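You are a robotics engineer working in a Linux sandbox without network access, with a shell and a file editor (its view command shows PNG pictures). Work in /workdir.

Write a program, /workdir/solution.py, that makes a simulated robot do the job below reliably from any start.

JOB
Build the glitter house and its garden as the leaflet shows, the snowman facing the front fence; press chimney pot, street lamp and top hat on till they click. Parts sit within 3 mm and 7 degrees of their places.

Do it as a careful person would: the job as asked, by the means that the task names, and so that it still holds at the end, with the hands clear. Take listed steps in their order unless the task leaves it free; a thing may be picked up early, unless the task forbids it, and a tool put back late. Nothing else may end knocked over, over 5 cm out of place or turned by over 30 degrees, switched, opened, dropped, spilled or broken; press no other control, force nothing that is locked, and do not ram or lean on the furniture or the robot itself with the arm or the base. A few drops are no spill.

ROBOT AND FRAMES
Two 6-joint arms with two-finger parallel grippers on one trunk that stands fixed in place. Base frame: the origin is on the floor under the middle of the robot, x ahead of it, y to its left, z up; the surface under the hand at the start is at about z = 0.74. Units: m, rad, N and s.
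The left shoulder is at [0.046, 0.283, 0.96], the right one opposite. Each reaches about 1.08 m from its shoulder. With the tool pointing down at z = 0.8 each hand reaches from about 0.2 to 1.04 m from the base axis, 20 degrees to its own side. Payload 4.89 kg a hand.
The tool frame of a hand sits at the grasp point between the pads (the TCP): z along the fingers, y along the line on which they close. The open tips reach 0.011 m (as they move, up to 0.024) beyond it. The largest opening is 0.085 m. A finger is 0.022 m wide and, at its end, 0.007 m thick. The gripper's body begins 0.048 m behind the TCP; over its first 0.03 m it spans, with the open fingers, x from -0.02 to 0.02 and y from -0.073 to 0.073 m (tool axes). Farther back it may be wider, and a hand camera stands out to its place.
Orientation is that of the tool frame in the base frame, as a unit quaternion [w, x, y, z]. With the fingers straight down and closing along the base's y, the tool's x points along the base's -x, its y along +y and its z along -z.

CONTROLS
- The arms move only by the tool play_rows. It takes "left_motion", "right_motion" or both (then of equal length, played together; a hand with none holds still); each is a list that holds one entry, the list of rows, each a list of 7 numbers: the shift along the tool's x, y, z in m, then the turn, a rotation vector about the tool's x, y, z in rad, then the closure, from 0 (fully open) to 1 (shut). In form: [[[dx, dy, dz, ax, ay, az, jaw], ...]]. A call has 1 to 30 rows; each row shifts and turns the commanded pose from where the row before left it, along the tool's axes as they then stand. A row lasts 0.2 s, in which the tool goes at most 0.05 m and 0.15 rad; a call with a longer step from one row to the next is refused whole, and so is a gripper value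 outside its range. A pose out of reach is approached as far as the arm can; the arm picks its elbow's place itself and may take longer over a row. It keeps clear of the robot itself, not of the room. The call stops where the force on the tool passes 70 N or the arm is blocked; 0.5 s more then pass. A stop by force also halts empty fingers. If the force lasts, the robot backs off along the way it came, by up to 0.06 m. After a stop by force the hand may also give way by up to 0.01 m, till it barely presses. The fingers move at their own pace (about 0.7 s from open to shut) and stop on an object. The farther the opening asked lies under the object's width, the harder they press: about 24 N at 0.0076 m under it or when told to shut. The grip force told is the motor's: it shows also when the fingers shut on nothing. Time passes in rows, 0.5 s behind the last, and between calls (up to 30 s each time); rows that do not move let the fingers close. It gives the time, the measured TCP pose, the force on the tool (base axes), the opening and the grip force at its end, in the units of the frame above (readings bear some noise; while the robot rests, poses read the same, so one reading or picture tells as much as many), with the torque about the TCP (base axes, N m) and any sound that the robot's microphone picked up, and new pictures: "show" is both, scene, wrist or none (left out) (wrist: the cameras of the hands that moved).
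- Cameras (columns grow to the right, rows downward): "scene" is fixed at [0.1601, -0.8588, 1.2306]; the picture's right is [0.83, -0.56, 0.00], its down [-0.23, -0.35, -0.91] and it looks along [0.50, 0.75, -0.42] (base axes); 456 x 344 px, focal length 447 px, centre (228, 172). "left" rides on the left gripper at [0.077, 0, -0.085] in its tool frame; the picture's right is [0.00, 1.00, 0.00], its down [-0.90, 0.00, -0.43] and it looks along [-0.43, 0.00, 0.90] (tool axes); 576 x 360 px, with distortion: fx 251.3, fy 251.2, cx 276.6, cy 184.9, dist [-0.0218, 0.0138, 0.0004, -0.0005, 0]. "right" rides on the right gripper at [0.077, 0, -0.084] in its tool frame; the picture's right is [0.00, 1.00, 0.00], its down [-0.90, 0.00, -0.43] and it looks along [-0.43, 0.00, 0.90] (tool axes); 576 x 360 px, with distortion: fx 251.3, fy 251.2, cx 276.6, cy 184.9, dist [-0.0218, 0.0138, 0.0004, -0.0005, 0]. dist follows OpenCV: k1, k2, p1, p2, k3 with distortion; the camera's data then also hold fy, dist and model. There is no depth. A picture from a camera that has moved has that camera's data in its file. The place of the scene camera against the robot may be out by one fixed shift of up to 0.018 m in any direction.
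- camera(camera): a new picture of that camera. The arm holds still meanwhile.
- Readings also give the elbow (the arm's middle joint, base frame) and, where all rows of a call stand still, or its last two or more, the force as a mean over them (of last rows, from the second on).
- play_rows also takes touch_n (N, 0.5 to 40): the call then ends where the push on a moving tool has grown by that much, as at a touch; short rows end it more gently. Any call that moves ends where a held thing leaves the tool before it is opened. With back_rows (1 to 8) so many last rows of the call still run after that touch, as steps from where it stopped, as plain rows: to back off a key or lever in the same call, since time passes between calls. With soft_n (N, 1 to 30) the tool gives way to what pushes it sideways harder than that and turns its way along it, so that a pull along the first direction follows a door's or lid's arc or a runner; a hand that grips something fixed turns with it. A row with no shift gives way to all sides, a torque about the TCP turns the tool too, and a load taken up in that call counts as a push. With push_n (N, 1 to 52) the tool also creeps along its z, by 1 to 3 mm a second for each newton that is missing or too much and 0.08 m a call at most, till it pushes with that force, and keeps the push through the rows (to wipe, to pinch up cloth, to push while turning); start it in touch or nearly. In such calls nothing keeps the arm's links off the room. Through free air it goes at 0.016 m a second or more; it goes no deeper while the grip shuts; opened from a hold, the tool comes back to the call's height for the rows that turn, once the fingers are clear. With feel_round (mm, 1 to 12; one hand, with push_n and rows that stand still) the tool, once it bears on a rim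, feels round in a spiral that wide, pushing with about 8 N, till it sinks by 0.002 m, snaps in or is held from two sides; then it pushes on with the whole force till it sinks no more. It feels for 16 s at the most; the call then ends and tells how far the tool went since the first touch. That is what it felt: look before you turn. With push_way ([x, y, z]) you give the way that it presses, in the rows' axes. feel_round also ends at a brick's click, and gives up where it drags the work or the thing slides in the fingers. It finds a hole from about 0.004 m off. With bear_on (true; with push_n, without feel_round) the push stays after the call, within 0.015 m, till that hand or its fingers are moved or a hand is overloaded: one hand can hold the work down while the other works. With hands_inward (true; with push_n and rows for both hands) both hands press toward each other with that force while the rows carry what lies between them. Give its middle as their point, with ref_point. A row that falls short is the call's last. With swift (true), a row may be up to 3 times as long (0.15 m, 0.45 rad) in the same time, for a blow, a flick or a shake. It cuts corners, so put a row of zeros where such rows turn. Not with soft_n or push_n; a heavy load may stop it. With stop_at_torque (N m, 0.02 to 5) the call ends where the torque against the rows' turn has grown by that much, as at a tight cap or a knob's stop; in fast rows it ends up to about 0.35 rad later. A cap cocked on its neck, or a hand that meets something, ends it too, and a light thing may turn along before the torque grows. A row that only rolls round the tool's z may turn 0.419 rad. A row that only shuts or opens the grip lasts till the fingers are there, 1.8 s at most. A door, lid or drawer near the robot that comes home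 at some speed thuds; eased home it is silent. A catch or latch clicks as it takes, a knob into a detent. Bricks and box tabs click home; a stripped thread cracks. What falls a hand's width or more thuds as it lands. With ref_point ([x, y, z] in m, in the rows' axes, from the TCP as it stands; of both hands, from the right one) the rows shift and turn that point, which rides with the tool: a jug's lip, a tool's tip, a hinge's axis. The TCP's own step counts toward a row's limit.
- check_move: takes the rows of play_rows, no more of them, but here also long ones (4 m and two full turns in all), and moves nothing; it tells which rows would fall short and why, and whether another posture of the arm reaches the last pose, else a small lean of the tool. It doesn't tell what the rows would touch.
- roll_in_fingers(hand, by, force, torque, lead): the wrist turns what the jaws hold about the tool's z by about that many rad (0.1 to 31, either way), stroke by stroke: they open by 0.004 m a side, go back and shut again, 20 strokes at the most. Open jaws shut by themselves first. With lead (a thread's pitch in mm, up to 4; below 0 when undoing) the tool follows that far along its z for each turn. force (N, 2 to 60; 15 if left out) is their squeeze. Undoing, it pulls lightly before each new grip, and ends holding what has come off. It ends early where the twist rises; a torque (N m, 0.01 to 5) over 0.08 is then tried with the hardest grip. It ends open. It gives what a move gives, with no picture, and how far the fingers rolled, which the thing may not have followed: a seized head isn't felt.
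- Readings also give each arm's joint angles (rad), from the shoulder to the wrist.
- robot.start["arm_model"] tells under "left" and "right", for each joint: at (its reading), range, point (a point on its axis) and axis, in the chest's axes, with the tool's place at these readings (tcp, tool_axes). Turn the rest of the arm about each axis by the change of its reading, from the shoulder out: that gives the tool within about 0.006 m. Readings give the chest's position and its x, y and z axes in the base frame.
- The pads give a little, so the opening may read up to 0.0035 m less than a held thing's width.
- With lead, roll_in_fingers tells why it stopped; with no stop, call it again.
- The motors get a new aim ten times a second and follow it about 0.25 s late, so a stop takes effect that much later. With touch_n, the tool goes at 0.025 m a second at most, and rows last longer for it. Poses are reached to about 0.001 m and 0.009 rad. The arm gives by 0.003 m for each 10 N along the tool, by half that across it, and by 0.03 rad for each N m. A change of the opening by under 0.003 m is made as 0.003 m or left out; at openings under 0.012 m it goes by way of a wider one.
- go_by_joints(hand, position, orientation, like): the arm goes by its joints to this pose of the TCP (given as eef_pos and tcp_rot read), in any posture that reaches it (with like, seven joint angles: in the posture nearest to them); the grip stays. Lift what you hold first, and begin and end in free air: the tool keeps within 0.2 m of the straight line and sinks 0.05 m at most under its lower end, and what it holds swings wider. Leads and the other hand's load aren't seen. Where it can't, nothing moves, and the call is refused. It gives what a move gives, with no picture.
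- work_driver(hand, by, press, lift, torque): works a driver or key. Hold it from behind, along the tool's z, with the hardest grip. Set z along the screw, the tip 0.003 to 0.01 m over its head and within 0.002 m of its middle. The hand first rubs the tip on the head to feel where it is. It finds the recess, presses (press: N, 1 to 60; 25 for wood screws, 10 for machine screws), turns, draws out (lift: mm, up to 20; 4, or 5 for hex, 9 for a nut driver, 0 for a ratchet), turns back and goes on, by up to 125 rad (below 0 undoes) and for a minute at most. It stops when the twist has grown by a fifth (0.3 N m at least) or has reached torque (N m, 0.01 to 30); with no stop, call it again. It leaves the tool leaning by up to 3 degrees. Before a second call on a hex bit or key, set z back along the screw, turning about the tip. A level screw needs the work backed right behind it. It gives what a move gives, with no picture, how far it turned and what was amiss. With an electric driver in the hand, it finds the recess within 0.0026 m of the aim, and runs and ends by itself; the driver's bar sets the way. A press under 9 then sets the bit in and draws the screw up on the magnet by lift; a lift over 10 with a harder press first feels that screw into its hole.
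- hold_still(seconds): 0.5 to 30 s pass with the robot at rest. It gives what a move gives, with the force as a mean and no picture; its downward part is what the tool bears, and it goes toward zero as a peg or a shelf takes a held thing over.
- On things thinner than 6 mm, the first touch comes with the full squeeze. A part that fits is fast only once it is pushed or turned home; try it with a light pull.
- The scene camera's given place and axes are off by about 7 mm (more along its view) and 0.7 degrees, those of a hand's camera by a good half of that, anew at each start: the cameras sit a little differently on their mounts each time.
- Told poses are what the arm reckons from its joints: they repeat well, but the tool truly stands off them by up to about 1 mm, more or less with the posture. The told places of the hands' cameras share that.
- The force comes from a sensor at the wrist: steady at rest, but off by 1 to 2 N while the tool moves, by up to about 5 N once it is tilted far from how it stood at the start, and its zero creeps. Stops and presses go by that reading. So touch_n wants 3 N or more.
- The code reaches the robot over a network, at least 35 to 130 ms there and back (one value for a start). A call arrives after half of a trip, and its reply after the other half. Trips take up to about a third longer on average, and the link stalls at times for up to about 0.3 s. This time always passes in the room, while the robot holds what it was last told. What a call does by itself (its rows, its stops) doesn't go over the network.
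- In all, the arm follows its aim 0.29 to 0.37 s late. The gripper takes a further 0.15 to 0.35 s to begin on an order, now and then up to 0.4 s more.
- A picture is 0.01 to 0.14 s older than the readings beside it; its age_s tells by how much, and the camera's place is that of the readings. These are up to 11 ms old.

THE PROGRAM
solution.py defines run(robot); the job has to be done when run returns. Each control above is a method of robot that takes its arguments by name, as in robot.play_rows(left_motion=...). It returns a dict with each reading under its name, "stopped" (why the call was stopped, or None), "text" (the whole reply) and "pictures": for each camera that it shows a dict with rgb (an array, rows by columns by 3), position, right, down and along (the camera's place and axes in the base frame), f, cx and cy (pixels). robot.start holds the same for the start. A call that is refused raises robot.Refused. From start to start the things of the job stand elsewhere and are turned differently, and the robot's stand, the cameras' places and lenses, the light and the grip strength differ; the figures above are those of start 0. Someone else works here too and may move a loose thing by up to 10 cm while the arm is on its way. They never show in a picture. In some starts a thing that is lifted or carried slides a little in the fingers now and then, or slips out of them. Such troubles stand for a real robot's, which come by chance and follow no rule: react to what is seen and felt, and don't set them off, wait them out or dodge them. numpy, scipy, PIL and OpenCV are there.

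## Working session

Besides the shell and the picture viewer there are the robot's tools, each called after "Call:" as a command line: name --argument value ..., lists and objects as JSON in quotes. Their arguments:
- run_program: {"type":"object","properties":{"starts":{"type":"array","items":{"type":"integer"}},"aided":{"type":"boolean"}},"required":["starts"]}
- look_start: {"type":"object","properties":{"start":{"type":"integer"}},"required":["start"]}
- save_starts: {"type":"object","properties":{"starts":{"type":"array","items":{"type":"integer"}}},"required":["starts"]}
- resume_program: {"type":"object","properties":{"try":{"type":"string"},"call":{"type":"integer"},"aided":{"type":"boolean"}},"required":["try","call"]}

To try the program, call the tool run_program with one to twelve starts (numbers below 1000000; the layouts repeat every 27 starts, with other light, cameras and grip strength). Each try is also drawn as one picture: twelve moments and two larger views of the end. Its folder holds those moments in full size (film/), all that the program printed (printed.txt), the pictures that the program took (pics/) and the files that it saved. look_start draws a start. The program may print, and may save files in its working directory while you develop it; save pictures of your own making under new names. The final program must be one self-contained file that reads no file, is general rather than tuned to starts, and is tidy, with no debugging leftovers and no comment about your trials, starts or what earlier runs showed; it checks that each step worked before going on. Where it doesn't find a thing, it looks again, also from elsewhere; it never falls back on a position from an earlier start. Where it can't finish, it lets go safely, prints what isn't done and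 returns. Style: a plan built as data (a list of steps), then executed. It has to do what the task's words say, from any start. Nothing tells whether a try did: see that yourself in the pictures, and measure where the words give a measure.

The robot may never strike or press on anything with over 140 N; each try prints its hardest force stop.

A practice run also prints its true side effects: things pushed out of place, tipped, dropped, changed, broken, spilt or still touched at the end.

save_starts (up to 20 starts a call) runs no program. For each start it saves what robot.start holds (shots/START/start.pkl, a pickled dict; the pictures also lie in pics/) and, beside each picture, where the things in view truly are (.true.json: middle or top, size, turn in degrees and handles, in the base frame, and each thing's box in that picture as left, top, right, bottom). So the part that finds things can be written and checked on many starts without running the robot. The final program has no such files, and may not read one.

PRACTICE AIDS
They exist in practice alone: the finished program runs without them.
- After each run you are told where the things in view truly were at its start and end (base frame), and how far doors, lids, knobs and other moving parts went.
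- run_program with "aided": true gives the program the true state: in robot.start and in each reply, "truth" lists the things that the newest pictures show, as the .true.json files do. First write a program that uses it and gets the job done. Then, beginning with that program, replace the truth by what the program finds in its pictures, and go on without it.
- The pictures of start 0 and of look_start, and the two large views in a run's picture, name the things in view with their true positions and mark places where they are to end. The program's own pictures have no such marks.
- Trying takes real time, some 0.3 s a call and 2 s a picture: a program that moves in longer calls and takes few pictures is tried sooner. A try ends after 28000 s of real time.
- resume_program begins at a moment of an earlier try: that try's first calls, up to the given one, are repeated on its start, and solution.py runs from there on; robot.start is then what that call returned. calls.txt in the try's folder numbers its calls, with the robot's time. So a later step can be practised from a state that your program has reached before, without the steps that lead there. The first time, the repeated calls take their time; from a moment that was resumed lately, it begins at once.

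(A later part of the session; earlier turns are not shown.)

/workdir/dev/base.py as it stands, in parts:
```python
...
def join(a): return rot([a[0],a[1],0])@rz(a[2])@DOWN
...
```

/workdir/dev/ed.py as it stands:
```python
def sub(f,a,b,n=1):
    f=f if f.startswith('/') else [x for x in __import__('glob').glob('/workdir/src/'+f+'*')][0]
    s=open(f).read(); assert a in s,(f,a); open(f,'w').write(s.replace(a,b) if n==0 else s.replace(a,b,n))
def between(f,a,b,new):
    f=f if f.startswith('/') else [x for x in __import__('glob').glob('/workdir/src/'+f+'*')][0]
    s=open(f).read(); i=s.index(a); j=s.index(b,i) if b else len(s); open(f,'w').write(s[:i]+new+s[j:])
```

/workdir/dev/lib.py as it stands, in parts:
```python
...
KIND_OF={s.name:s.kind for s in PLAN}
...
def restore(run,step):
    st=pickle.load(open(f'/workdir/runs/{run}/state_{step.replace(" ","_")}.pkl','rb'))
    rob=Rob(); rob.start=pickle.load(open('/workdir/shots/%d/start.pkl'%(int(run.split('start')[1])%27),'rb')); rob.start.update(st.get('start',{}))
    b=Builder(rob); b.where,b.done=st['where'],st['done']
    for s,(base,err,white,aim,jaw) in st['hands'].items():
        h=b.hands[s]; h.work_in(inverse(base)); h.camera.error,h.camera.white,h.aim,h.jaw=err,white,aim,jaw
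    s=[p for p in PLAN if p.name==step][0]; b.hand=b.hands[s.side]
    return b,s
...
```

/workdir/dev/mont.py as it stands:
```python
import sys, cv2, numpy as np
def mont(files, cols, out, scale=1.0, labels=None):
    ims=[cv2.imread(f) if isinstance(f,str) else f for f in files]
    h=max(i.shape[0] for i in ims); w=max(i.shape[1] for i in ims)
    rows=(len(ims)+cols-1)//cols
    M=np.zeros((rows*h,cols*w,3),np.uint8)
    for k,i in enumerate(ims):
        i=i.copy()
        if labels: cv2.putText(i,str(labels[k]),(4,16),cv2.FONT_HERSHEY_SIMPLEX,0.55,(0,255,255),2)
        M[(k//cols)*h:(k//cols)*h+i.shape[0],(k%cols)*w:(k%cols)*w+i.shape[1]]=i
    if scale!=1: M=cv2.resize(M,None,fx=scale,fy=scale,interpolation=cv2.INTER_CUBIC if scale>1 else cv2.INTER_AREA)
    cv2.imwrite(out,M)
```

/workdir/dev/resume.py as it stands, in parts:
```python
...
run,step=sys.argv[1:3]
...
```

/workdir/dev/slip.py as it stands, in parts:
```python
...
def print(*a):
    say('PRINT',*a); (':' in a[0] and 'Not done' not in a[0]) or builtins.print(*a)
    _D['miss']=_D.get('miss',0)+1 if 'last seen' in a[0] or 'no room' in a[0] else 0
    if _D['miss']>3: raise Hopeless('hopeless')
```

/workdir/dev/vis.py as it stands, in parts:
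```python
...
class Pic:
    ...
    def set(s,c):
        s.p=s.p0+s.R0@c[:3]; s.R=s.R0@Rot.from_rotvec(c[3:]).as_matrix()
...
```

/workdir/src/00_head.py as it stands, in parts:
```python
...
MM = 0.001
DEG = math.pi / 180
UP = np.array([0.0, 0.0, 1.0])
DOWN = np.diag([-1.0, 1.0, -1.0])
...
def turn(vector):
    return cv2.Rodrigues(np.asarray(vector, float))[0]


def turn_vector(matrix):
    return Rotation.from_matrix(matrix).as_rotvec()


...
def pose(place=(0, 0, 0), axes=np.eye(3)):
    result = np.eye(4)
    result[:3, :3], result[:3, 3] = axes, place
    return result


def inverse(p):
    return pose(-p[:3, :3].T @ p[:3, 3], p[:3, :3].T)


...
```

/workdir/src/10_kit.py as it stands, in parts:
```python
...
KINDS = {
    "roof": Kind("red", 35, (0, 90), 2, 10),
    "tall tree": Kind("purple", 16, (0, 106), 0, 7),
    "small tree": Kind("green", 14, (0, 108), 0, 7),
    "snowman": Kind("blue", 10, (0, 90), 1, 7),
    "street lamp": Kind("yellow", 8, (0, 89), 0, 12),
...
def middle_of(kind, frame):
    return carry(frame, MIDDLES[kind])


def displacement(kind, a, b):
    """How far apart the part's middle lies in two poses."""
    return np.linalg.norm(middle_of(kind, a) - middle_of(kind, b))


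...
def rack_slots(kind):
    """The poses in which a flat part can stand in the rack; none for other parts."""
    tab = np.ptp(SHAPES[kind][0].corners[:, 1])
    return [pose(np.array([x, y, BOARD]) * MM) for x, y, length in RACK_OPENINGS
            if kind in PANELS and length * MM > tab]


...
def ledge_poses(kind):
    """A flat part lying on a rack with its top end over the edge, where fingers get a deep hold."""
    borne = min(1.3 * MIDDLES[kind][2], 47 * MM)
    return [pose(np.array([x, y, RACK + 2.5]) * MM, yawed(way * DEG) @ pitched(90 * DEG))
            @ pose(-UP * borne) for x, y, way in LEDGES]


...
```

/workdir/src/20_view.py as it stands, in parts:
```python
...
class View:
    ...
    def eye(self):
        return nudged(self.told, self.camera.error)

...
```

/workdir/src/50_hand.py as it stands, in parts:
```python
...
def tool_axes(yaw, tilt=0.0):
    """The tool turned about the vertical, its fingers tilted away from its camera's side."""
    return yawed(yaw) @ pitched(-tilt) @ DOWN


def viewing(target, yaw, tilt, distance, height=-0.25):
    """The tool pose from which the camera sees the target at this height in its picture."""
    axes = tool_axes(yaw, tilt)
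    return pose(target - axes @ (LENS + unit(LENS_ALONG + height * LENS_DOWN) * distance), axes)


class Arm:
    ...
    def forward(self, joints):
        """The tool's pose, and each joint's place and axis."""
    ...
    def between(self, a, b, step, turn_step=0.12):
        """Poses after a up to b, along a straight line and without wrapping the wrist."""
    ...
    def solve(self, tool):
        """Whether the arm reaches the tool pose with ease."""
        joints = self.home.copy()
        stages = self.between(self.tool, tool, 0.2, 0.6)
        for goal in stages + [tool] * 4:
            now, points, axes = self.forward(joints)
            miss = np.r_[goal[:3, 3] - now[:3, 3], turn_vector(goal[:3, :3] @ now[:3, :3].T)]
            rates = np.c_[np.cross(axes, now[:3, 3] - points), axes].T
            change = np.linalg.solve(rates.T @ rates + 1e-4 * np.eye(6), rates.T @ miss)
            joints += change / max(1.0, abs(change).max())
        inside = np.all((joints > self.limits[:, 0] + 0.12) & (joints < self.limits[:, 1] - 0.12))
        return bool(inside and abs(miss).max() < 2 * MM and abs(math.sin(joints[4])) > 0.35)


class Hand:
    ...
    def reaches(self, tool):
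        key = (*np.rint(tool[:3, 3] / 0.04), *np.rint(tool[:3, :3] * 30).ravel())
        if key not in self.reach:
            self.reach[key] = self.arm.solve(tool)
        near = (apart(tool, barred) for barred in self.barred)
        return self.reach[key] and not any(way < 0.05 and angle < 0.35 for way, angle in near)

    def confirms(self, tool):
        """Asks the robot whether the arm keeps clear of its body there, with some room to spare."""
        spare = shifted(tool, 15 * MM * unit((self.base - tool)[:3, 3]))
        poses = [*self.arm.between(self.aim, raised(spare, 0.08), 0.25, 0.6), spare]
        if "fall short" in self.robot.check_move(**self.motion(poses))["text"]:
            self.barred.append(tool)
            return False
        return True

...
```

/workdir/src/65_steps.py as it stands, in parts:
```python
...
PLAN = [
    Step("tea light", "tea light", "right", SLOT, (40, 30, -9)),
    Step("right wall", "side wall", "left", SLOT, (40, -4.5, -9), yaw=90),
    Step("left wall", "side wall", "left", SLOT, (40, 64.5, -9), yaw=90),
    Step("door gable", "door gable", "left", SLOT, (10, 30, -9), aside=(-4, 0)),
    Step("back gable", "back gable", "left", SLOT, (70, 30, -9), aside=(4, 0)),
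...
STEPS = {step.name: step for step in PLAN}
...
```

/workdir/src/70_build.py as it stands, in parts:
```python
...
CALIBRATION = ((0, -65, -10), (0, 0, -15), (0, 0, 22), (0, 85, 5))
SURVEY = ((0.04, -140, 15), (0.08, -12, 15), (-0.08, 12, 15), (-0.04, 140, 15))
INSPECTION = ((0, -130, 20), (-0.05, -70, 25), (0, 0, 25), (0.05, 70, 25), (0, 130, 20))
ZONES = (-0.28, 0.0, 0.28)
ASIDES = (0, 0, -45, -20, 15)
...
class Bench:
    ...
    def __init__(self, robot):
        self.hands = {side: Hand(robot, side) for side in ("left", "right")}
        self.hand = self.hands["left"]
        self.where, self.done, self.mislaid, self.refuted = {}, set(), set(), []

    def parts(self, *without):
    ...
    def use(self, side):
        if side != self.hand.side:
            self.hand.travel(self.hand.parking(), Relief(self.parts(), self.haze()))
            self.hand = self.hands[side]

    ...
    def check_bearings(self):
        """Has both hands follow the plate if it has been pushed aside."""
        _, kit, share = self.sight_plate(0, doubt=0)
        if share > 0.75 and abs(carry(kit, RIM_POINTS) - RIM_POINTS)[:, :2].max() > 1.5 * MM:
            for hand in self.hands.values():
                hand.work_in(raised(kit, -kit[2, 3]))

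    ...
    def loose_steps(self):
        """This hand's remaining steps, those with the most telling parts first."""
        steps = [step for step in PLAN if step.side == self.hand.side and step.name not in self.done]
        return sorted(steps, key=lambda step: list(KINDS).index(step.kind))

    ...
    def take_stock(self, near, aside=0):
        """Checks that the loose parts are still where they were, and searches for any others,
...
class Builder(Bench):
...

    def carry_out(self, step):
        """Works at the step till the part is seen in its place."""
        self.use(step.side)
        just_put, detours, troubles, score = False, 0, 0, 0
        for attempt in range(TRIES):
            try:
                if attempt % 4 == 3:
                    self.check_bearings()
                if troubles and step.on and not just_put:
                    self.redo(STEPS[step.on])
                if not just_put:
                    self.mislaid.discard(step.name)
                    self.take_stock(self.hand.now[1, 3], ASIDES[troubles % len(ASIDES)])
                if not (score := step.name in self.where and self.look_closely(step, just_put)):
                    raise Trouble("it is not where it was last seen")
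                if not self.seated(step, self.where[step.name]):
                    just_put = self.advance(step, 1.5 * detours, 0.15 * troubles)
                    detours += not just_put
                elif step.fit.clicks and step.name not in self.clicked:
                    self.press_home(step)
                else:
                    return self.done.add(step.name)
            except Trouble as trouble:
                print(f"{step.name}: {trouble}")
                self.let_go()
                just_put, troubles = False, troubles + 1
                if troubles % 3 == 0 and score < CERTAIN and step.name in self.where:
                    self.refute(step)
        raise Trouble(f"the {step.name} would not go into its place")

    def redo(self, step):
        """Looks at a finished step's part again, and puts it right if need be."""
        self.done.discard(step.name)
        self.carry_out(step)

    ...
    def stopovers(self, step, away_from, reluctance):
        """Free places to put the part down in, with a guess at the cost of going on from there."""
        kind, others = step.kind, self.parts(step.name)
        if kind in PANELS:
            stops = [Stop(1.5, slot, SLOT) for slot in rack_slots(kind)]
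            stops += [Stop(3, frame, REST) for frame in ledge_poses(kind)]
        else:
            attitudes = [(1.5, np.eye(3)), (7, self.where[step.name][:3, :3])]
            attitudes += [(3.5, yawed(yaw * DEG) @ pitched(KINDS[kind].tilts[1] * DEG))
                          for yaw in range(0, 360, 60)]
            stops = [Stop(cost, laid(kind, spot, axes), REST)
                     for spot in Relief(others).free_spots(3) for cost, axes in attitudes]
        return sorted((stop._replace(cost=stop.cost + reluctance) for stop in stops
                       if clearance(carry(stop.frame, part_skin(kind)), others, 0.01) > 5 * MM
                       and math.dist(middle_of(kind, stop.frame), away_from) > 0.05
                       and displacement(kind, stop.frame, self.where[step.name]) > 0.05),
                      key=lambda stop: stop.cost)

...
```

```bash
cd /workdir/dev; cat ../src/40_relief.py ../src/60_plan.py
```

```text
# ---------------------------------------------------------------------------- room to move

MAP_CORNER, MAP_SIZE = np.array([-240, -640]), np.array([560, 1240])
MOST_ROOM = 12


def map_cells(points):
    return np.clip(np.rint(points[..., :2] / MM).astype(int) - MAP_CORNER, 0, MAP_SIZE - 1)


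def painted(heights, bodies):
    """A map of heights, one cell to the millimetre, with the bodies added."""
    heights = heights.copy()
    for body, piece in ((body, piece) for body in bodies for piece in body.pieces):
        corners = carry(body.frame, piece.corners)
        (x0, y0), (x1, y1) = map_cells(corners.min(0)), map_cells(corners.max(0)) + 1
        spots = (np.mgrid[x0:x1, y0:y1].reshape(2, -1).T + MAP_CORNER) * MM
        sky = corners.mean(0) + 1000 * UP
        depth = first_hits([piece], body.frame, sky, np.c_[spots, np.zeros(len(spots))] - sky)[1]
        window = heights[x0:x1, y0:y1]
        window[:] = np.maximum(window, (sky[2] * (1 - depth)).reshape(window.shape))
    return heights


@functools.lru_cache(None)
def bare_heights():
    return painted(np.full(MAP_SIZE, -0.5, np.float32), FIXTURES)


def afloat(kind, frame):
    """The pose, raised where it would have the part slightly sunk into the bench."""
    points = carry(frame, CORNERS[kind])
    sunk = np.max(bare_heights()[tuple(map_cells(points).T)] - points[:, 2])
    return raised(frame, sunk) if 0 < sunk < 3.5 * MM else frame


class Relief:
    """The bench as seen from above, filled up to a level, and the same grown by one millimetre
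    after another."""

    def __init__(self, parts, level=-1):
        self.parts, self.heights = parts, np.maximum(painted(bare_heights(), parts), np.float32(level))
        self.layers = np.empty((MOST_ROOM, *MAP_SIZE), np.float16)
        grown = self.heights + np.float32(MM)
        for i in range(MOST_ROOM):
            kernel = cv2.getStructuringElement(cv2.MORPH_CROSS if i % 2 else cv2.MORPH_RECT, (3, 3))
            self.layers[i] = grown = cv2.dilate(grown, kernel) + np.float32(0.25 * MM)

    def depth(self, points, layer=None):
        """How far the points lie under the relief."""
        x, y = np.moveaxis(map_cells(points), -1, 0)
        return (self.heights if layer is None else self.layers[layer])[x, y] - points[..., 2]

    def room(self, points):
        """How many whole millimetres each set of points stays clear, on any vertical way."""
        room = np.full(points.shape[:-1], MOST_ROOM)
        near = self.depth(points, -1) > 0
        x, y = map_cells(points[near]).T
        room[near] = np.sum(self.layers[:, x, y] < points[near][:, 2], 0)
        return room.min(-1)

    def bears(self, kind, frame):
        """Whether the part could be resting there: over the table, on or against something."""
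        middle = middle_of(kind, frame)
        sunk = bare_heights()[tuple(map_cells(middle))] - middle[2]
        return (-0.2 < sunk < 4 * MM and lowest(kind, frame) > (TABLE - 6) * MM
                and self.depth(carry(frame, part_skin(kind)), 2).max() > -5 * MM)

    def lift(self, tools, skin):
        """By how much the tool poses have to rise for the skin to pass over everything."""
        return max(0.0, self.depth(carry_all(tools, skin), -1).max() + 10 * MM)

    def free_spots(self, count):
        """Places on the board, at the side of the loose parts, that are far from anything."""
        bare = abs(self.heights - BOARD * MM) < MM
        bare[:, map_cells(np.zeros(3))[1]:] = False
        edge, tall = (cv2.distanceTransform(mask.astype(np.uint8), cv2.DIST_L2, 5)
                      for mask in (bare, self.heights < 3 * MM))
        openness = np.minimum(edge, 30) + np.minimum(tall, 80) * (edge > 18)
        for _ in range(count):
            x, y = np.unravel_index(openness.argmax(), openness.shape)
            if edge[x, y] > 18:
                yield np.array([*(MAP_CORNER + (x, y)), BOARD]) * MM
            cv2.circle(openness, (int(y), int(x)), 45, 0, -1)


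# ---------------------------------------------------------------------------- planning the moves

Berth = namedtuple("Berth", "cost tool opening")
Move = namedtuple("Move", "cost width held take leave")
NO_BERTH = Berth(math.inf, None, None)
NO_MOVE = Move(math.inf, None, None, None, None)
MOST_COST, DEAD_END = 14, 9
PICK_MARGINS, PLACE_MARGINS = (3, 4, 6, 9), (3, 5, 8)

# Somewhere to take a part to, with a guess at what it will cost to go on from there.
Stop = namedtuple("Stop", "cost frame fit aside", defaults=((0, 0),))


@functools.lru_cache(None)
def grips(kind):
    """The ways to hold a part: their costs, widths (mm) and tool poses in the part's frame."""
    found = []
    for rank, (width, ways, half, bottom, top) in enumerate(HOLDS[kind]):
        patch = lattice((-half, bottom), (half, top), 1).reshape(-1, 2)
        step, most = (2, 130) if half < 5 else (5, 50)
        stances = [pose(axes=yawed(way * DEG)) for way in ways]
        if ways is ENDS:
            most, stances = 0, [pose(MIDDLES[kind], turn([way * DEG, 0, 0])) for way in ways]
        for pitch in range(-most, most + 1, 10):
            axes = tool_axes(0, pitch * DEG)
            across, along = (patch @ axes[::2, ::2]).T
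            sideways = 1.5 * step * np.arange(-12, 13) + across.mean()
            for x, tip in itertools.product(sideways, np.arange(along.max() + 6, along.min(), -step)):
                touched = (abs(across - x) < PAD_HALF / MM - 2) & (along < tip - 1) & (along > tip - 30)
                if touched.sum() < 4:
                    continue
                spread = math.sqrt(12 * (across[touched].var() + along[touched].var()))
                cost = (0.3 * rank + (6 / spread) ** 2 + ((across[touched].mean() - x) / 20) ** 2
                        + (patch[touched, 0].mean() / 35) ** 2 + (tip - along[touched].max() > 8) * 0.1)
                tool = pose(axes @ [x * MM, 0, tip * MM - tip_reach(width * MM)], axes)
                found += [(cost, width, stance @ tool) for stance in stances]
    return [np.array(column) for column in zip(*found)]


@functools.lru_cache(None)
def grips_cleanly(kind, index):
    """Whether the hand touches the part only where this grip means it to."""
    _, widths, tools = grips(kind)
    skin = carry(tools[index], hand_skin(int(widths[index]) + 4))
    plays = (-2, 2) if kind == "street lamp" and abs(tools[index][2, 1]) < 0.5 else (0,)
    return clearance(skin, [Body(SHAPES[kind], pose(UP * play * MM)) for play in plays], 2 * MM) > 1.2 * MM


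def felt_depth(kind, frame):
    """How much deeper than by sight alone the fingers get beside the part by feeling for the floor.
    Only a flat part that lies on its face needs that."""
    return 2 * MM if kind in PANELS and abs(frame[2, 0]) > 0.8 else 0


def by_edges(kind, held):
    """Whether a part at this pose in the tool frame is a flat one that is held by its edges."""
    return kind in PANELS and abs(held[1, 1]) > 0.5


def stance_costs(tools):
    """Prefers an upright hand whose jaws close level."""
    lean = np.arccos(np.clip(-tools[..., 2, 2], -1, 1)) / DEG
    cost = 0.4 * (lean / 60) ** 2 + 3 * tools[..., 2, 1] ** 2
    return np.where((lean < 68) & (abs(tools[..., 2, 1]) < 0.4), cost, math.inf)


def best_berth(hand, reliefs, tools, width, margins):
    """Of some tool poses, the one that leaves most room for the jaws: when they are opened by one
    of the margins in the first relief, and when they are closed to the width in the second."""
    costs = stance_costs(tools)
    tools, costs, options = tools[np.isfinite(costs)], costs[np.isfinite(costs)], []
    closed = reliefs[1].room(carry_all(tools, hand_skin(width)))
    tools, costs, closed = tools[closed > 0], costs[closed > 0], closed[closed > 0]
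    for opening in {min(width + 2 * margin, whole_mm(FULL_GAP)) for margin in margins}:
        skin = hand_skin(opening) + UP * (tip_reach(width * MM) - tip_reach(opening * MM))
        rooms = np.minimum(reliefs[0].room(carry_all(tools, skin)), closed + 1)
        options += [Berth(cost + 4 / room ** 2 + 0.002 * (opening - width) + hand.strain(tool),
                          tool, opening * MM) for tool, cost, room in zip(tools, costs, rooms) if room]
    options.sort(key=lambda berth: berth.cost)
    return next((berth for berth in options if hand.reaches(berth.tool)), NO_BERTH)


class Stand:
    """A part at one place in the relief of the others, with the room that each grip has there.
    The jaws may stand askew by some degrees, and then turn the part as they close."""

    def __init__(self, hand, kind, frame, others, margins, skews=(0,)):
        frame = raised(frame, felt_depth(kind, frame) * (margins is PICK_MARGINS))
        self.hand, self.kind, self.margins = hand, kind, margins
        self.relief, self.rest = Relief([*others.parts, Body(SHAPES[kind], frame)]), others
        frames = [equivalents(kind, spun_about(frame, middle_of(kind, frame), UP * skew * DEG))
                  for skew in skews]
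        self.tools = np.vstack(frames)[None] @ grips(kind)[2][:, None]
        self.least_costs = stance_costs(self.tools).min(1) + 0.1
        self.berths = {}

    def berth(self, index):
        if index not in self.berths:
            self.berths[index] = best_berth(self.hand, (self.relief, self.rest), self.tools[index],
                                            int(grips(self.kind)[1][index]), self.margins)
        return self.berths[index]


def cheapest_move(source, target, limit, whim):
    """The cheapest grip under the limit that suits both stands; whim stirs the choice a little."""
    costs, widths, tools = grips(source.kind)
    costs = costs + whim * np.random.default_rng().random(len(costs))
    bounds = costs + source.least_costs + target.least_costs
    best = NO_MOVE._replace(cost=limit)
    for index in np.argsort(bounds):
        if bounds[index] >= best.cost:
            break
        if grips_cleanly(source.kind, index):
            cost = costs[index] + source.berth(index).cost
            if cost + target.least_costs[index] < best.cost > cost + target.berth(index).cost:
                best = Move(cost + target.berth(index).cost, widths[index] * MM, inverse(tools[index]),
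                            source.berth(index), target.berth(index))
    return best if best.take else NO_MOVE


def best_move(source, target, limit, whim):
    """The cheapest move under the limit whose ends the robot confirms to be in reach."""
    while True:
        move = cheapest_move(source, target, limit, whim)
        if not move.take or all(source.hand.confirms(end.tool) for end in (move.take, move.leave)):
            return move
        source.berths, target.berths = {}, {}


def best_route(source, stops, whim):
    """The stop that costs least in all, and the move to it. Where a flat part would be laid down,
    the move that takes it on from there is worked out too."""
    def stand(frame, margins):
        return Stand(source.hand, source.kind, frame, source.rest, margins)

    ends = [(stop.cost, stand(stop.frame, PLACE_MARGINS)) for stop in stops
            if source.kind in PANELS and stop.fit is SLOT]
    limit, best = math.inf, (None, NO_MOVE)
    for stop in stops:
        if limit - stop.cost > 1:
            target = stand(raised(stop.frame, stop.fit.spare * MM), PLACE_MARGINS)
            move, extra = best_move(source, target, min(limit - stop.cost, MOST_COST), whim), 0
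            if move.take and ends and stop.fit is REST:
                rest, extra = stand(stop.frame, PICK_MARGINS), DEAD_END
                for cost, end in ends:
                    head = (cost > 0) * 1.5 - 2
                    extra = min(extra, head + best_move(rest, end, extra - head, 0).cost)
            if move.cost + stop.cost + max(extra, 0) < limit:
                limit, best = move.cost + stop.cost + max(extra, 0) - 0.2, (stop, move)
    return best


def pushes(hand, kind, frame, others):
    """Level strokes of the shut fingers that push the part some way over free ground: their costs,
    first tool poses and ways."""
    middle, points = middle_of(kind, frame), carry(frame, part_skin(kind))
    relief = Relief([*others.parts, Body(SHAPES[kind], frame)])
    foot = 0.8 * points[points[:, 2] < middle[2]] + 0.2 * middle
    stances = [pose(axes=tool_axes(yaw * DEG, tilt * DEG)) @ pose(-UP * tip_reach(0))
               for yaw in range(0, 360, 30) for tilt in (0, 20, -20)]
    for angle, aside in itertools.product(range(0, 360, 30), np.array([0, 6, -6]) * MM):
        way, across = yawed(angle * DEG).T[:2]
        free = list(itertools.takewhile(
            lambda far: others.depth(foot + far * way).max() < 0 and (middle + far * way)[0] > -0.1,
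            np.arange(5, 51, 5) * MM))
        along, beside = (points - middle) @ way, (points - middle) @ across - aside
        behind = along.min() - 17 * MM
        for stance in stances if len(free) > 2 else ():
            tool = shifted(stance, middle + behind * way + aside * across)
            skin = carry(tool, hand_skin(0))
            path = skin + np.arange(0, free[-1] - behind, 6 * MM)[:, None, None] * way
            rise = max(relief.depth(skin, 1).max(), others.depth(path, 1).max())
            met = (abs(beside) < 6 * MM) & (points[:, 2] > skin[:, 2].min() + rise + MM)
            if met.sum() > 3 and hand.reaches(raised(tool, rise)):
                cost = stance_costs(tool) + hand.strain(tool) + 10 * (rise + abs(aside) - free[-1])
                yield cost, raised(tool, rise), way * (min(along[met].min(), 0) + free[-1] - behind)


def viewpoints(hand, kind, frame, others, level):
    """Two tool poses over a level that show much of the part from well apart; the snowman from
    its front."""
    relief, rest = Relief([*others, Body(SHAPES[kind], frame)], level), Relief(others)
    middle, points = middle_of(kind, frame), carry(frame, part_skin(kind))
    nearest = 0.125 + 1.6 * np.linalg.norm(points - middle, axis=1).max()
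    options = []
    for yaw, tilt in itertools.product(range(-140, 141, 20), (5, 25, 38)):
        for distance in nearest + np.arange(0, 0.2, 0.025):
            tool = viewing(middle, yaw * DEG, tilt * DEG, distance)
            if not relief.lift([tool], hand_skin(whole_mm(hand.gap))):
                way = unit(carry(tool, LENS) - middle)
                lines = points[:, None] + np.outer(np.arange(0.012, 0.14, 0.004), way)
                seen = points[np.all(rest.depth(lines) < 0, 1) & (points[:, 2] > BOARD * MM)]
                area = len(np.unique(np.rint(np.cross(seen, way) / (6 * MM)), axis=0))
                if kind == "snowman":
                    area *= 0.1 + max(0, -way @ frame[:3, 0])
                options.append((area / distance * (1 - hand.strain(tool)), way, tool))
                break
    options = [option for option in options if hand.reaches(option[2])]
    pairs = itertools.combinations(options, 2)
    best = max(pairs, key=lambda p: p[0][0] * p[1][0] * angle_between(p[0][1], p[1][1]) ** 2,
               default=())
    return sorted((tool for _, _, tool in best), key=lambda tool: abs(tool - hand.aim).sum())
```

```bash
cd /workdir/dev; cat > u10.py <<'E'
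from lib import *
b,s=restore('044_start54','right wall'); h=b.hand; A=h.arm
print(A.limits.T, A.home)
def joints_for(A,tool):
    joints=A.home.copy()
    for goal in A.between(A.tool,tool,0.2,0.6)+[tool]*8:
        now,points,axes=A.forward(joints)
        miss=np.r_[goal[:3,3]-now[:3,3],turn_vector(goal[:3,:3]@now[:3,:3].T)]
        rates=np.c_[np.cross(axes,now[:3,3]-points),axes].T
        change=np.linalg.solve(rates.T@rates+1e-4*np.eye(6),rates.T@miss); joints+=change/max(1,abs(change).max())
    return joints,abs(miss).max()
if __name__=='__main__':
  for p,t,y in (((-30,-370.6,48.6),140,-90),((-30,-370.6,18.6),140,-90),((-21,-379.7,18.6),150,-70),((-26.9,-373.2,21.8),140,91),((-73.4,-329,23),160,150),((-30,-300,20),180,0),((-30,-200,20),180,0)):
    for lean_dir in (90,):
        ax=turn(np.array([1,0,0])*(180-t)*DEG)@tool_axes((y+180)*DEG); tool=pose(np.array(p)*MM,ax)
        print(p,t,y,np.round(ax[:,2],2),*joints_for(A,tool),A.solve(tool))
E
./py u10.py; grep -h "joint 3 at its end" ../runs/0*/log.txt | wc -l; grep -l "joint 3 at its end" ../runs/0*/log.txt; grep -h -o "joint [0-9] at its end\|row [0-9]*: [a-z ]*" ../runs/0[34]*/log.txt | sed 's/row [0-9]*://' | sort | uniq -c; tail -n +146 ../runs/044_start54/calls.txt | head -5 | cut -c1-400
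```

```text
[[-2.967 -1.658  0.035 -1.152 -2.967 -3.054]
 [ 2.967  1.955  2.862  4.765  2.967  3.054]] [0.052 0.141 1.781 1.921 1.57  0.052]
(-30, -370.6, 48.6) 140 -90 [ 0.    0.64 -0.77] [ 0.954  1.881 -0.819  0.471  1.954  2.627] 0.22922831213986242 False
(-30, -370.6, 18.6) 140 -90 [ 0.    0.64 -0.77] [ 0.954  1.894 -0.789  0.513  1.954  2.628] 0.22904093149879007 False
(-21, -379.7, 18.6) 150 -70 [ 0.    0.5  -0.87] [0.935 1.106 0.82  1.496 1.873 2.911] 0.2051271668017312 False
(-26.9, -373.2, 21.8) 140 91 [ 0.    0.64 -0.77] [ 0.952  1.932 -0.871  0.47   1.948 -0.47 ] 0.22937218945308424 False
(-73.4, -329, 23) 160 150 [ 0.    0.34 -0.94] [ 0.926  1.62  -0.283  1.054  1.778  0.431] 0.15622377961357417 False
(-30, -300, 20) 180 0 [ 0.  0. -1.] [ 0.823  1.523 -0.048  1.475  1.571 -2.319] 0.10597030636129279 False
(-30, -200, 20) 180 0 [ 0.  0. -1.] [ 0.748  1.318  0.359  1.677  1.571 -2.394] 3.793243497085541e-12 True
70
../runs/027_start14/log.txt
../runs/028_start21/log.txt
../runs/028_start24/log.txt
../runs/028_start7/log.txt
../runs/029_start13/log.txt
../runs/029_start20/log.txt
../runs/031_start1014/log.txt
../runs/031_start1021/log.txt
../runs/032_start45/log.txt
../runs/044_start54/log.txt
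     27  joint 
      6  the arm would meet the other arm
      6  the arm would meet the robot
146 346.7 s play_rows
147 350.8 s play_rows
148 352.6 s play_rows
149 353.9 s play_rows
150 355.1 s play_rows
```

```bash
cd /workdir/dev; cat > u11.py <<'E'
from ed import *
sub('50','''        return bool(inside and abs(miss).max() < 2 * MM and abs(math.sin(joints[4])) > 0.35)''',
'''        bent = joints[2] > 0.4 and abs(math.sin(joints[4])) > 0.35
        return bool(inside and bent and abs(miss).max() < 2 * MM)''')
sub('50','''    def confirms(self, tool):''','''    def commands(self, kind, frame):
        """Whether the hand can stand upright over the part."""
        return self.arm.solve(pose(middle_of(kind, frame) + 0.05 * UP, DOWN))

    def confirms(self, tool):''')
sub('70','''        self.where, self.done, self.mislaid, self.refuted = {}, set(), set(), []
''','''        self.sides = {step.name: step.side for step in PLAN}
        self.where, self.done, self.mislaid, self.refuted = {}, set(), set(), []
''')
sub('70','''        steps = [step for step in PLAN if step.side == self.hand.side and step.name not in self.done]
        return sorted(steps, key=lambda step: list(KINDS).index(step.kind))''','''        steps = [STEPS[name] for name, side in self.sides.items()
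                 if side == self.hand.side and name not in self.done]
        return sorted(steps, key=lambda step: list(KINDS).index(step.kind))''')
sub('70','''    def carry_out(self, step):
        """Works at the step till the part is seen in its place."""
        self.use(step.side)
''','''    def assign(self, step, swap):
        """Gives the step to its usual hand, or to the other if that is asked for or has the part
        in better reach."""
        frame = self.where.get(step.name)
        self.sides[step.name] = max(self.hands, key=lambda side: (
            frame is None or self.hands[side].commands(step.kind, frame), (side == step.side) != swap))
        self.use(self.sides[step.name])

    def carry_out(self, step):
        """Works at the step till the part is seen in its place."""
''')
sub('70','''                if attempt % 4 == 3:
                    self.check_bearings()
                if troubles and step.on and not just_put:
                    self.redo(STEPS[step.on])
                if not just_put:
                    self.mislaid.discard(step.name)
''','''                if attempt % 4 == 3:
                    self.check_bearings()
                if troubles and step.on and not just_put:
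                    self.redo(STEPS[step.on])
                if not just_put:
                    self.assign(step, swap=troubles // len(ASIDES) == 1)
                    self.mislaid.discard(step.name)
''')
sub('70','''                       and displacement(kind, stop.frame, self.where[step.name]) > 0.05),''','''                       and displacement(kind, stop.frame, self.where[step.name]) > 0.05
                       and self.hand.commands(kind, stop.frame)),''')
E
./py u11.py; cat > u12.py <<'E'
from lib import *
for run in ('044_start54','044_start56','044_start60','044_start55','044_start61'):
    b,s=restore(run,'right wall')
    print(run,np.round(inverse(b.hands['left'].base)[:3,3],3))
    for side,h in b.hands.items():
        print(' ',side,'own',all(h.commands(KIND_OF[n],f) for n,f in b.where.items() if STEPS[n].side==side),'goals',all(h.commands(p.kind,pose(np.array(p.place)*MM)) for p in PLAN),
          'ledges',''.join('01'[h.commands('fence',f)] for f in ledge_poses('fence')),'slots',''.join('01'[h.commands('gate',f)] for f in rack_slots('gate')),
          'views',[sum(h.reaches(viewing(np.array([-0.01,y-h.sign*sh,0]),-h.sign*yaw*DEG,t*DEG,0.33)) for sh,yaw,t in SURVEY) for y in ZONES],
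          [sum(h.reaches(viewing(np.array([-0.01,0-h.sign*sh,0]),-h.sign*yaw*DEG,t*DEG,d)) for sh,yaw,t in V) for V,d in ((CALIBRATION,.23),(INSPECTION,.27))],
          'yspan',[(min(ys),max(ys)) for x in (-140,0,120) for ys in [[y for y in range(-700,700,20) if h.commands('fence',pose(np.array([x,y,-13])*MM))]]])
E
./py u12.py
```

```text
044_start54 [ 0.66  -0.091  0.763]
  left own True goals False ledges 1111111000 slots 111111111 views [1, 3, 4] [4, 4] yspan [(-260, 680), (-160, 680), (-20, 680)]
  right own True goals True ledges 0011111111 slots 111110100 views [4, 4, 3] [4, 5] yspan [(-700, 440), (-700, 340), (-700, 200)]
044_start56 [0.662 0.11  0.762]
  left own True goals True ledges 1111111111 slots 111111111 views [3, 4, 4] [4, 5] yspan [(-460, 680), (-360, 680), (-220, 680)]
  right own True goals True ledges 0000110111 slots 000000000 views [4, 3, 1] [3, 4] yspan [(-700, 240), (-700, 140), (-700, 0)]
044_start60 [ 0.562 -0.04   0.763]
  left own True goals True ledges 1111111000 slots 111111111 views [2, 3, 4] [4, 5] yspan [(-360, 680), (-280, 680), (-180, 680)]
  right own True goals True ledges 0011111111 slots 111111100 views [4, 3, 3] [4, 5] yspan [(-700, 440), (-700, 360), (-700, 260)]
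044_start55 [0.56  0.06  0.763]
  left own True goals True ledges 1111111111 slots 111111111 views [3, 3, 4] [4, 5] yspan [(-460, 680), (-380, 680), (-280, 680)]
  right own True goals True ledges 0010111111 slots 111100000 views [4, 3, 1] [4, 5] yspan [(-700, 340), (-700, 260), (-700, 160)]
044_start61 [ 0.61  -0.091  0.763]
  left own True goals True ledges 1111111000 slots 111111111 views [1, 3, 4] [4, 5] yspan [(-280, 680), (-200, 680), (-80, 680)]
  right own True goals True ledges 0011111111 slots 111111110 views [4, 4, 3] [4, 5] yspan [(-700, 460), (-700, 380), (-700, 260)]
```

```bash
cd /workdir/dev; cat resume.py slip.py; cat > u13.py <<'E'
from ed import *
sub('70','''                    self.assign(step, swap=troubles // len(ASIDES) == 1)
                    self.mislaid.discard(step.name)
                    self.take_stock(self.hand.now[1, 3], ASIDES[troubles % len(ASIDES)])
''','''                    self.seek(step, troubles)
''')
between('70','''    def assign(self, step, swap):''','''    def carry_out''','''    def assign(self, step, swap):
        """Gives the step to its usual hand, or to the other if that is asked for or alone has the
        part in easy reach."""
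        frame = self.where.get(step.name)
        self.sides[step.name] = max(self.hands, key=lambda side: (
            frame is None or self.hands[side].commands(step.kind, frame), (side == step.side) != swap))
        self.use(self.sides[step.name])

    def seek(self, step, troubles):
        """Brings the right hand to the step and takes stock with it. After each trouble it looks
        from elsewhere, and when that does not help, the other hand has its turn."""
        rounds, aside = divmod(troubles, len(ASIDES))
        self.assign(step, swap=rounds == 1)
        self.mislaid.discard(step.name)
        self.take_stock(self.hand.now[1, 3], ASIDES[aside])
        self.assign(step, swap=rounds == 1)

''')
sub('70','Brings the right hand to the step and takes stock with it.','Picks a hand for the step and takes stock with it.')
E
./py u13.py; sed -n '/def seek/,/def redo/p' ../src/70_build.py
```

```text
# usage: resume.py run "step name" [extra tail file] -> builds solution.py that resumes at this step; prints the call
import sys,pickle,base64,subprocess,os
run,step=sys.argv[1:3]
st=pickle.load(open(f'/workdir/runs/{run}/state_{step.replace(" ","_")}.pkl','rb'))
if 'start' not in st:
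    d=pickle.load(open('/workdir/shots/%s/start.pkl'%run.split('start')[1],'rb')); st['start']={k:d[k] for k in ('arm_model','chest position','chest axes')}
tail='''
import base64
_ST=pickle.loads(base64.b64decode(%r))
def restored(b):
    b.where,b.done,b.clicked=_ST['where'],_ST['done'],_ST['clicked']
    for s,(base,err,white,aim,jaw) in _ST['hands'].items():
        h=b.hands[s]; h.work_in(inverse(base)); h.camera.error,h.camera.white,h.aim,h.jaw=err,white,aim,jaw
    b.hand=b.hands[_ST['side']]; _S['calls']=_ST['call']
    for k,v in _ST.get('extra',{}).items(): setattr(b,k,v)
Builder.find_plate=restored
_run2=run
def run(robot):
    robot.start.update(_ST['start']); _run2(robot)
_co=Builder.carry_out
class _Enough(Exception): pass
def _carry(b,step):
    if step.name not in b.done: _co(b,step)
    if step.name==%r: raise _Enough()
Builder.carry_out=_carry
'''%(base64.b64encode(pickle.dumps(st)).decode(),os.environ.get('UNTIL',''))
open('/tmp/tail.py','w').write(tail)
subprocess.run(['/workdir/dev/build.sh','dev/trace.py','/tmp/tail.py',*sys.argv[3:]],check=True)
print('call',st['call'])

# experiment: every part slips out of the fingers once, at a random moment; failed steps are skipped
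_rng=np.random.default_rng()
_D=dict(rows=None,had=set())
SHARE=0.45
class Hopeless(Exception): pass
def _after_pick_arm(b,step,m,rel):
    _D['rows']=None
    if step.name not in _D['had'] and step.name==_D.get('cur'):
        _D['had'].add(step.name)
        if _rng.random()<SHARE: _D['rows']=int(_rng.integers(5,36)); _D['name']=step.name
wrap(Builder,'pick',None,_after_pick_arm)
wrap(Builder,'enter',None,lambda *a:_D.update(rows=None))
_play=Hand.play
def _slipping(h,poses,**o):
    if _D['rows'] is None or not h.holding: return _play(h,poses,**o)
    if len(poses)<=_D['rows'] or o:
        _D['rows']=max(0,_D['rows']-len(poses)); return _play(h,poses,**o)
    n=_D['rows']; _D['rows']=None; poses=(poses+[poses[-1]]*4)[:n+4]
    if n>20: _play(h,poses[:n-10]); poses=poses[n-10:]; n=10
    m=h.motion(poses); rows=m[h.side+'_motion'][0]
    for r in rows[max(0,n-2):]: r[6]=float(np.clip(1-(h.gap+0.004)/FULL_GAP,0,1))
    rep=h.robot.play_rows(**m); h.read(rep); h.aim=h.now if rep['stopped'] else poses[-1]
    h.read(h.robot.play_rows(**h.motion([h.aim]*4))); h.read(h.robot.play_rows(**h.motion([h.aim]*3)))
    say('SLIP',_D['name'],short(poses[min(n,len(poses)-1)]),'still held' if h.pinches() else '')
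    h.check_hold(); raise Trouble('slid')
Hand.play=_slipping
_co0=Builder.carry_out
def _co1(b,step):
    top=_D.get('cur') is None
    if not top: return _co0(b,step)
    _D['cur']=step.name; _D['miss']=0
    try:
        if step.on and step.on not in b.done or step.name=='roof' and len(b.done)<5: say('SKIPPED',step.name)
        else: _co0(b,step)
    except (Trouble,Hopeless) as e: say('FAILED',step.name,e); builtins.print('FAILED',step.name)
    _D['cur']=None
Builder.carry_out=_co1
_dist=Builder.disturbed
Builder.disturbed=lambda b,stage:_dist(b,stage) if all(s.name in b.done for s in stage) else []
_print=print
def print(*a):
    say('PRINT',*a); (':' in a[0] and 'Not done' not in a[0]) or builtins.print(*a)
    _D['miss']=_D.get('miss',0)+1 if 'last seen' in a[0] or 'no room' in a[0] else 0
    if _D['miss']>3: raise Hopeless('hopeless')
    def seek(self, step, troubles):
        """Picks a hand for the step and takes stock with it. After each trouble it looks
        from elsewhere, and when that does not help, the other hand has its turn."""
        rounds, aside = divmod(troubles, len(ASIDES))
        self.assign(step, swap=rounds == 1)
        self.mislaid.discard(step.name)
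        self.take_stock(self.hand.now[1, 3], ASIDES[aside])
        self.assign(step, swap=rounds == 1)

    def carry_out(self, step):
        """Works at the step till the part is seen in its place."""
        just_put, detours, troubles, score = False, 0, 0, 0
        for attempt in range(TRIES):
            try:
                if attempt % 4 == 3:
                    self.check_bearings()
                if troubles and step.on and not just_put:
                    self.redo(STEPS[step.on])
                if not just_put:
                    self.seek(step, troubles)
                if not (score := step.name in self.where and self.look_closely(step, just_put)):
                    raise Trouble("it is not where it was last seen")
                if not self.seated(step, self.where[step.name]):
                    just_put = self.advance(step, 1.5 * detours, 0.15 * troubles)
                    detours += not just_put
                elif step.fit.clicks and step.name not in self.clicked:
                    self.press_home(step)
                else:
                    return self.done.add(step.name)
            except Trouble as trouble:
                print(f"{step.name}: {trouble}")
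                self.let_go()
                just_put, troubles = False, troubles + 1
                if troubles % 3 == 0 and score < CERTAIN and step.name in self.where:
                    self.refute(step)
        raise Trouble(f"the {step.name} would not go into its place")

    def redo(self, step):
```

```bash
cd /workdir; ls; ls bak dev; wc -l src/*.py
```

```text
__pycache__
bak
dev
pics
runs
shots
solution.py
src
start0
v
bak:
src_017
src_026
src_027
src_028
src_030
src_031
src_032
src_033
src_044

dev:
base.py
bench.py
build.sh
c1.py
corr0R.npy
drops.py
e1.py
e2.py
ed.py
ed1.py
ed2.py
ed3.py
ed4.py
f1.py
f2.py
g1.py
g10.py
g11.py
g2.py
g3.py
g4.py
g5.py
g6.py
g7.py
g8.py
g9.py
h1.py
h10.py
h11.py
h12.py
h2.py
h3.py
h4.py
h5.py
h6.py
h7.py
h8.py
h9.py
k1.py
k2.py
k3.py
lib.py
logtail.py
m1.py
m2.py
m3.py
m4.py
m5.py
m6.py
m7.py
m8.py
mont.py
p1.py
p2.py
plate0.py
plate1.py
py
q1.py
q10.py
q11.py
q12.py
q13.py
q14.py
q15.py
q16.py
q17.py
q18.py
q19.py
q2.py
q20.py
q3.py
q4.py
q5.py
q6.py
q7.py
q8.py
q9.py
r1.py
r10.py
r2.py
r3.py
r4.py
r5.py
r6.py
r7.py
r8.py
r9.py
resume.py
s1.py
s2.py
shift.py
show.py
slides.py
slip.py
smoke.py
steps.py
sum.py
t10.py
t11.py
t12.py
t2.py
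t3.py
t4.py
t5.py
t6.py
t7.py
t8.py
t9.py
t_plate.py
trace.py
u1.py
u10.py
u11.py
u12.py
u13.py
u2.py
u3.py
u4.py
u5.py
u6.py
u7.py
u8.py
u9.py
vc.py
vis.py
vv.py
x1.py
x2.py
x3.py
x4.py
x5.py
x6.py
   111 src/00_head.py
    87 src/05_solid.py
   226 src/10_kit.py
    48 src/15_gripper.py
    77 src/20_view.py
   127 src/30_plate.py
   302 src/35_parts.py
   177 src/38_find.py
    86 src/40_relief.py
   249 src/50_hand.py
   204 src/60_plan.py
    44 src/65_steps.py
   552 src/70_build.py
  2290 total
```

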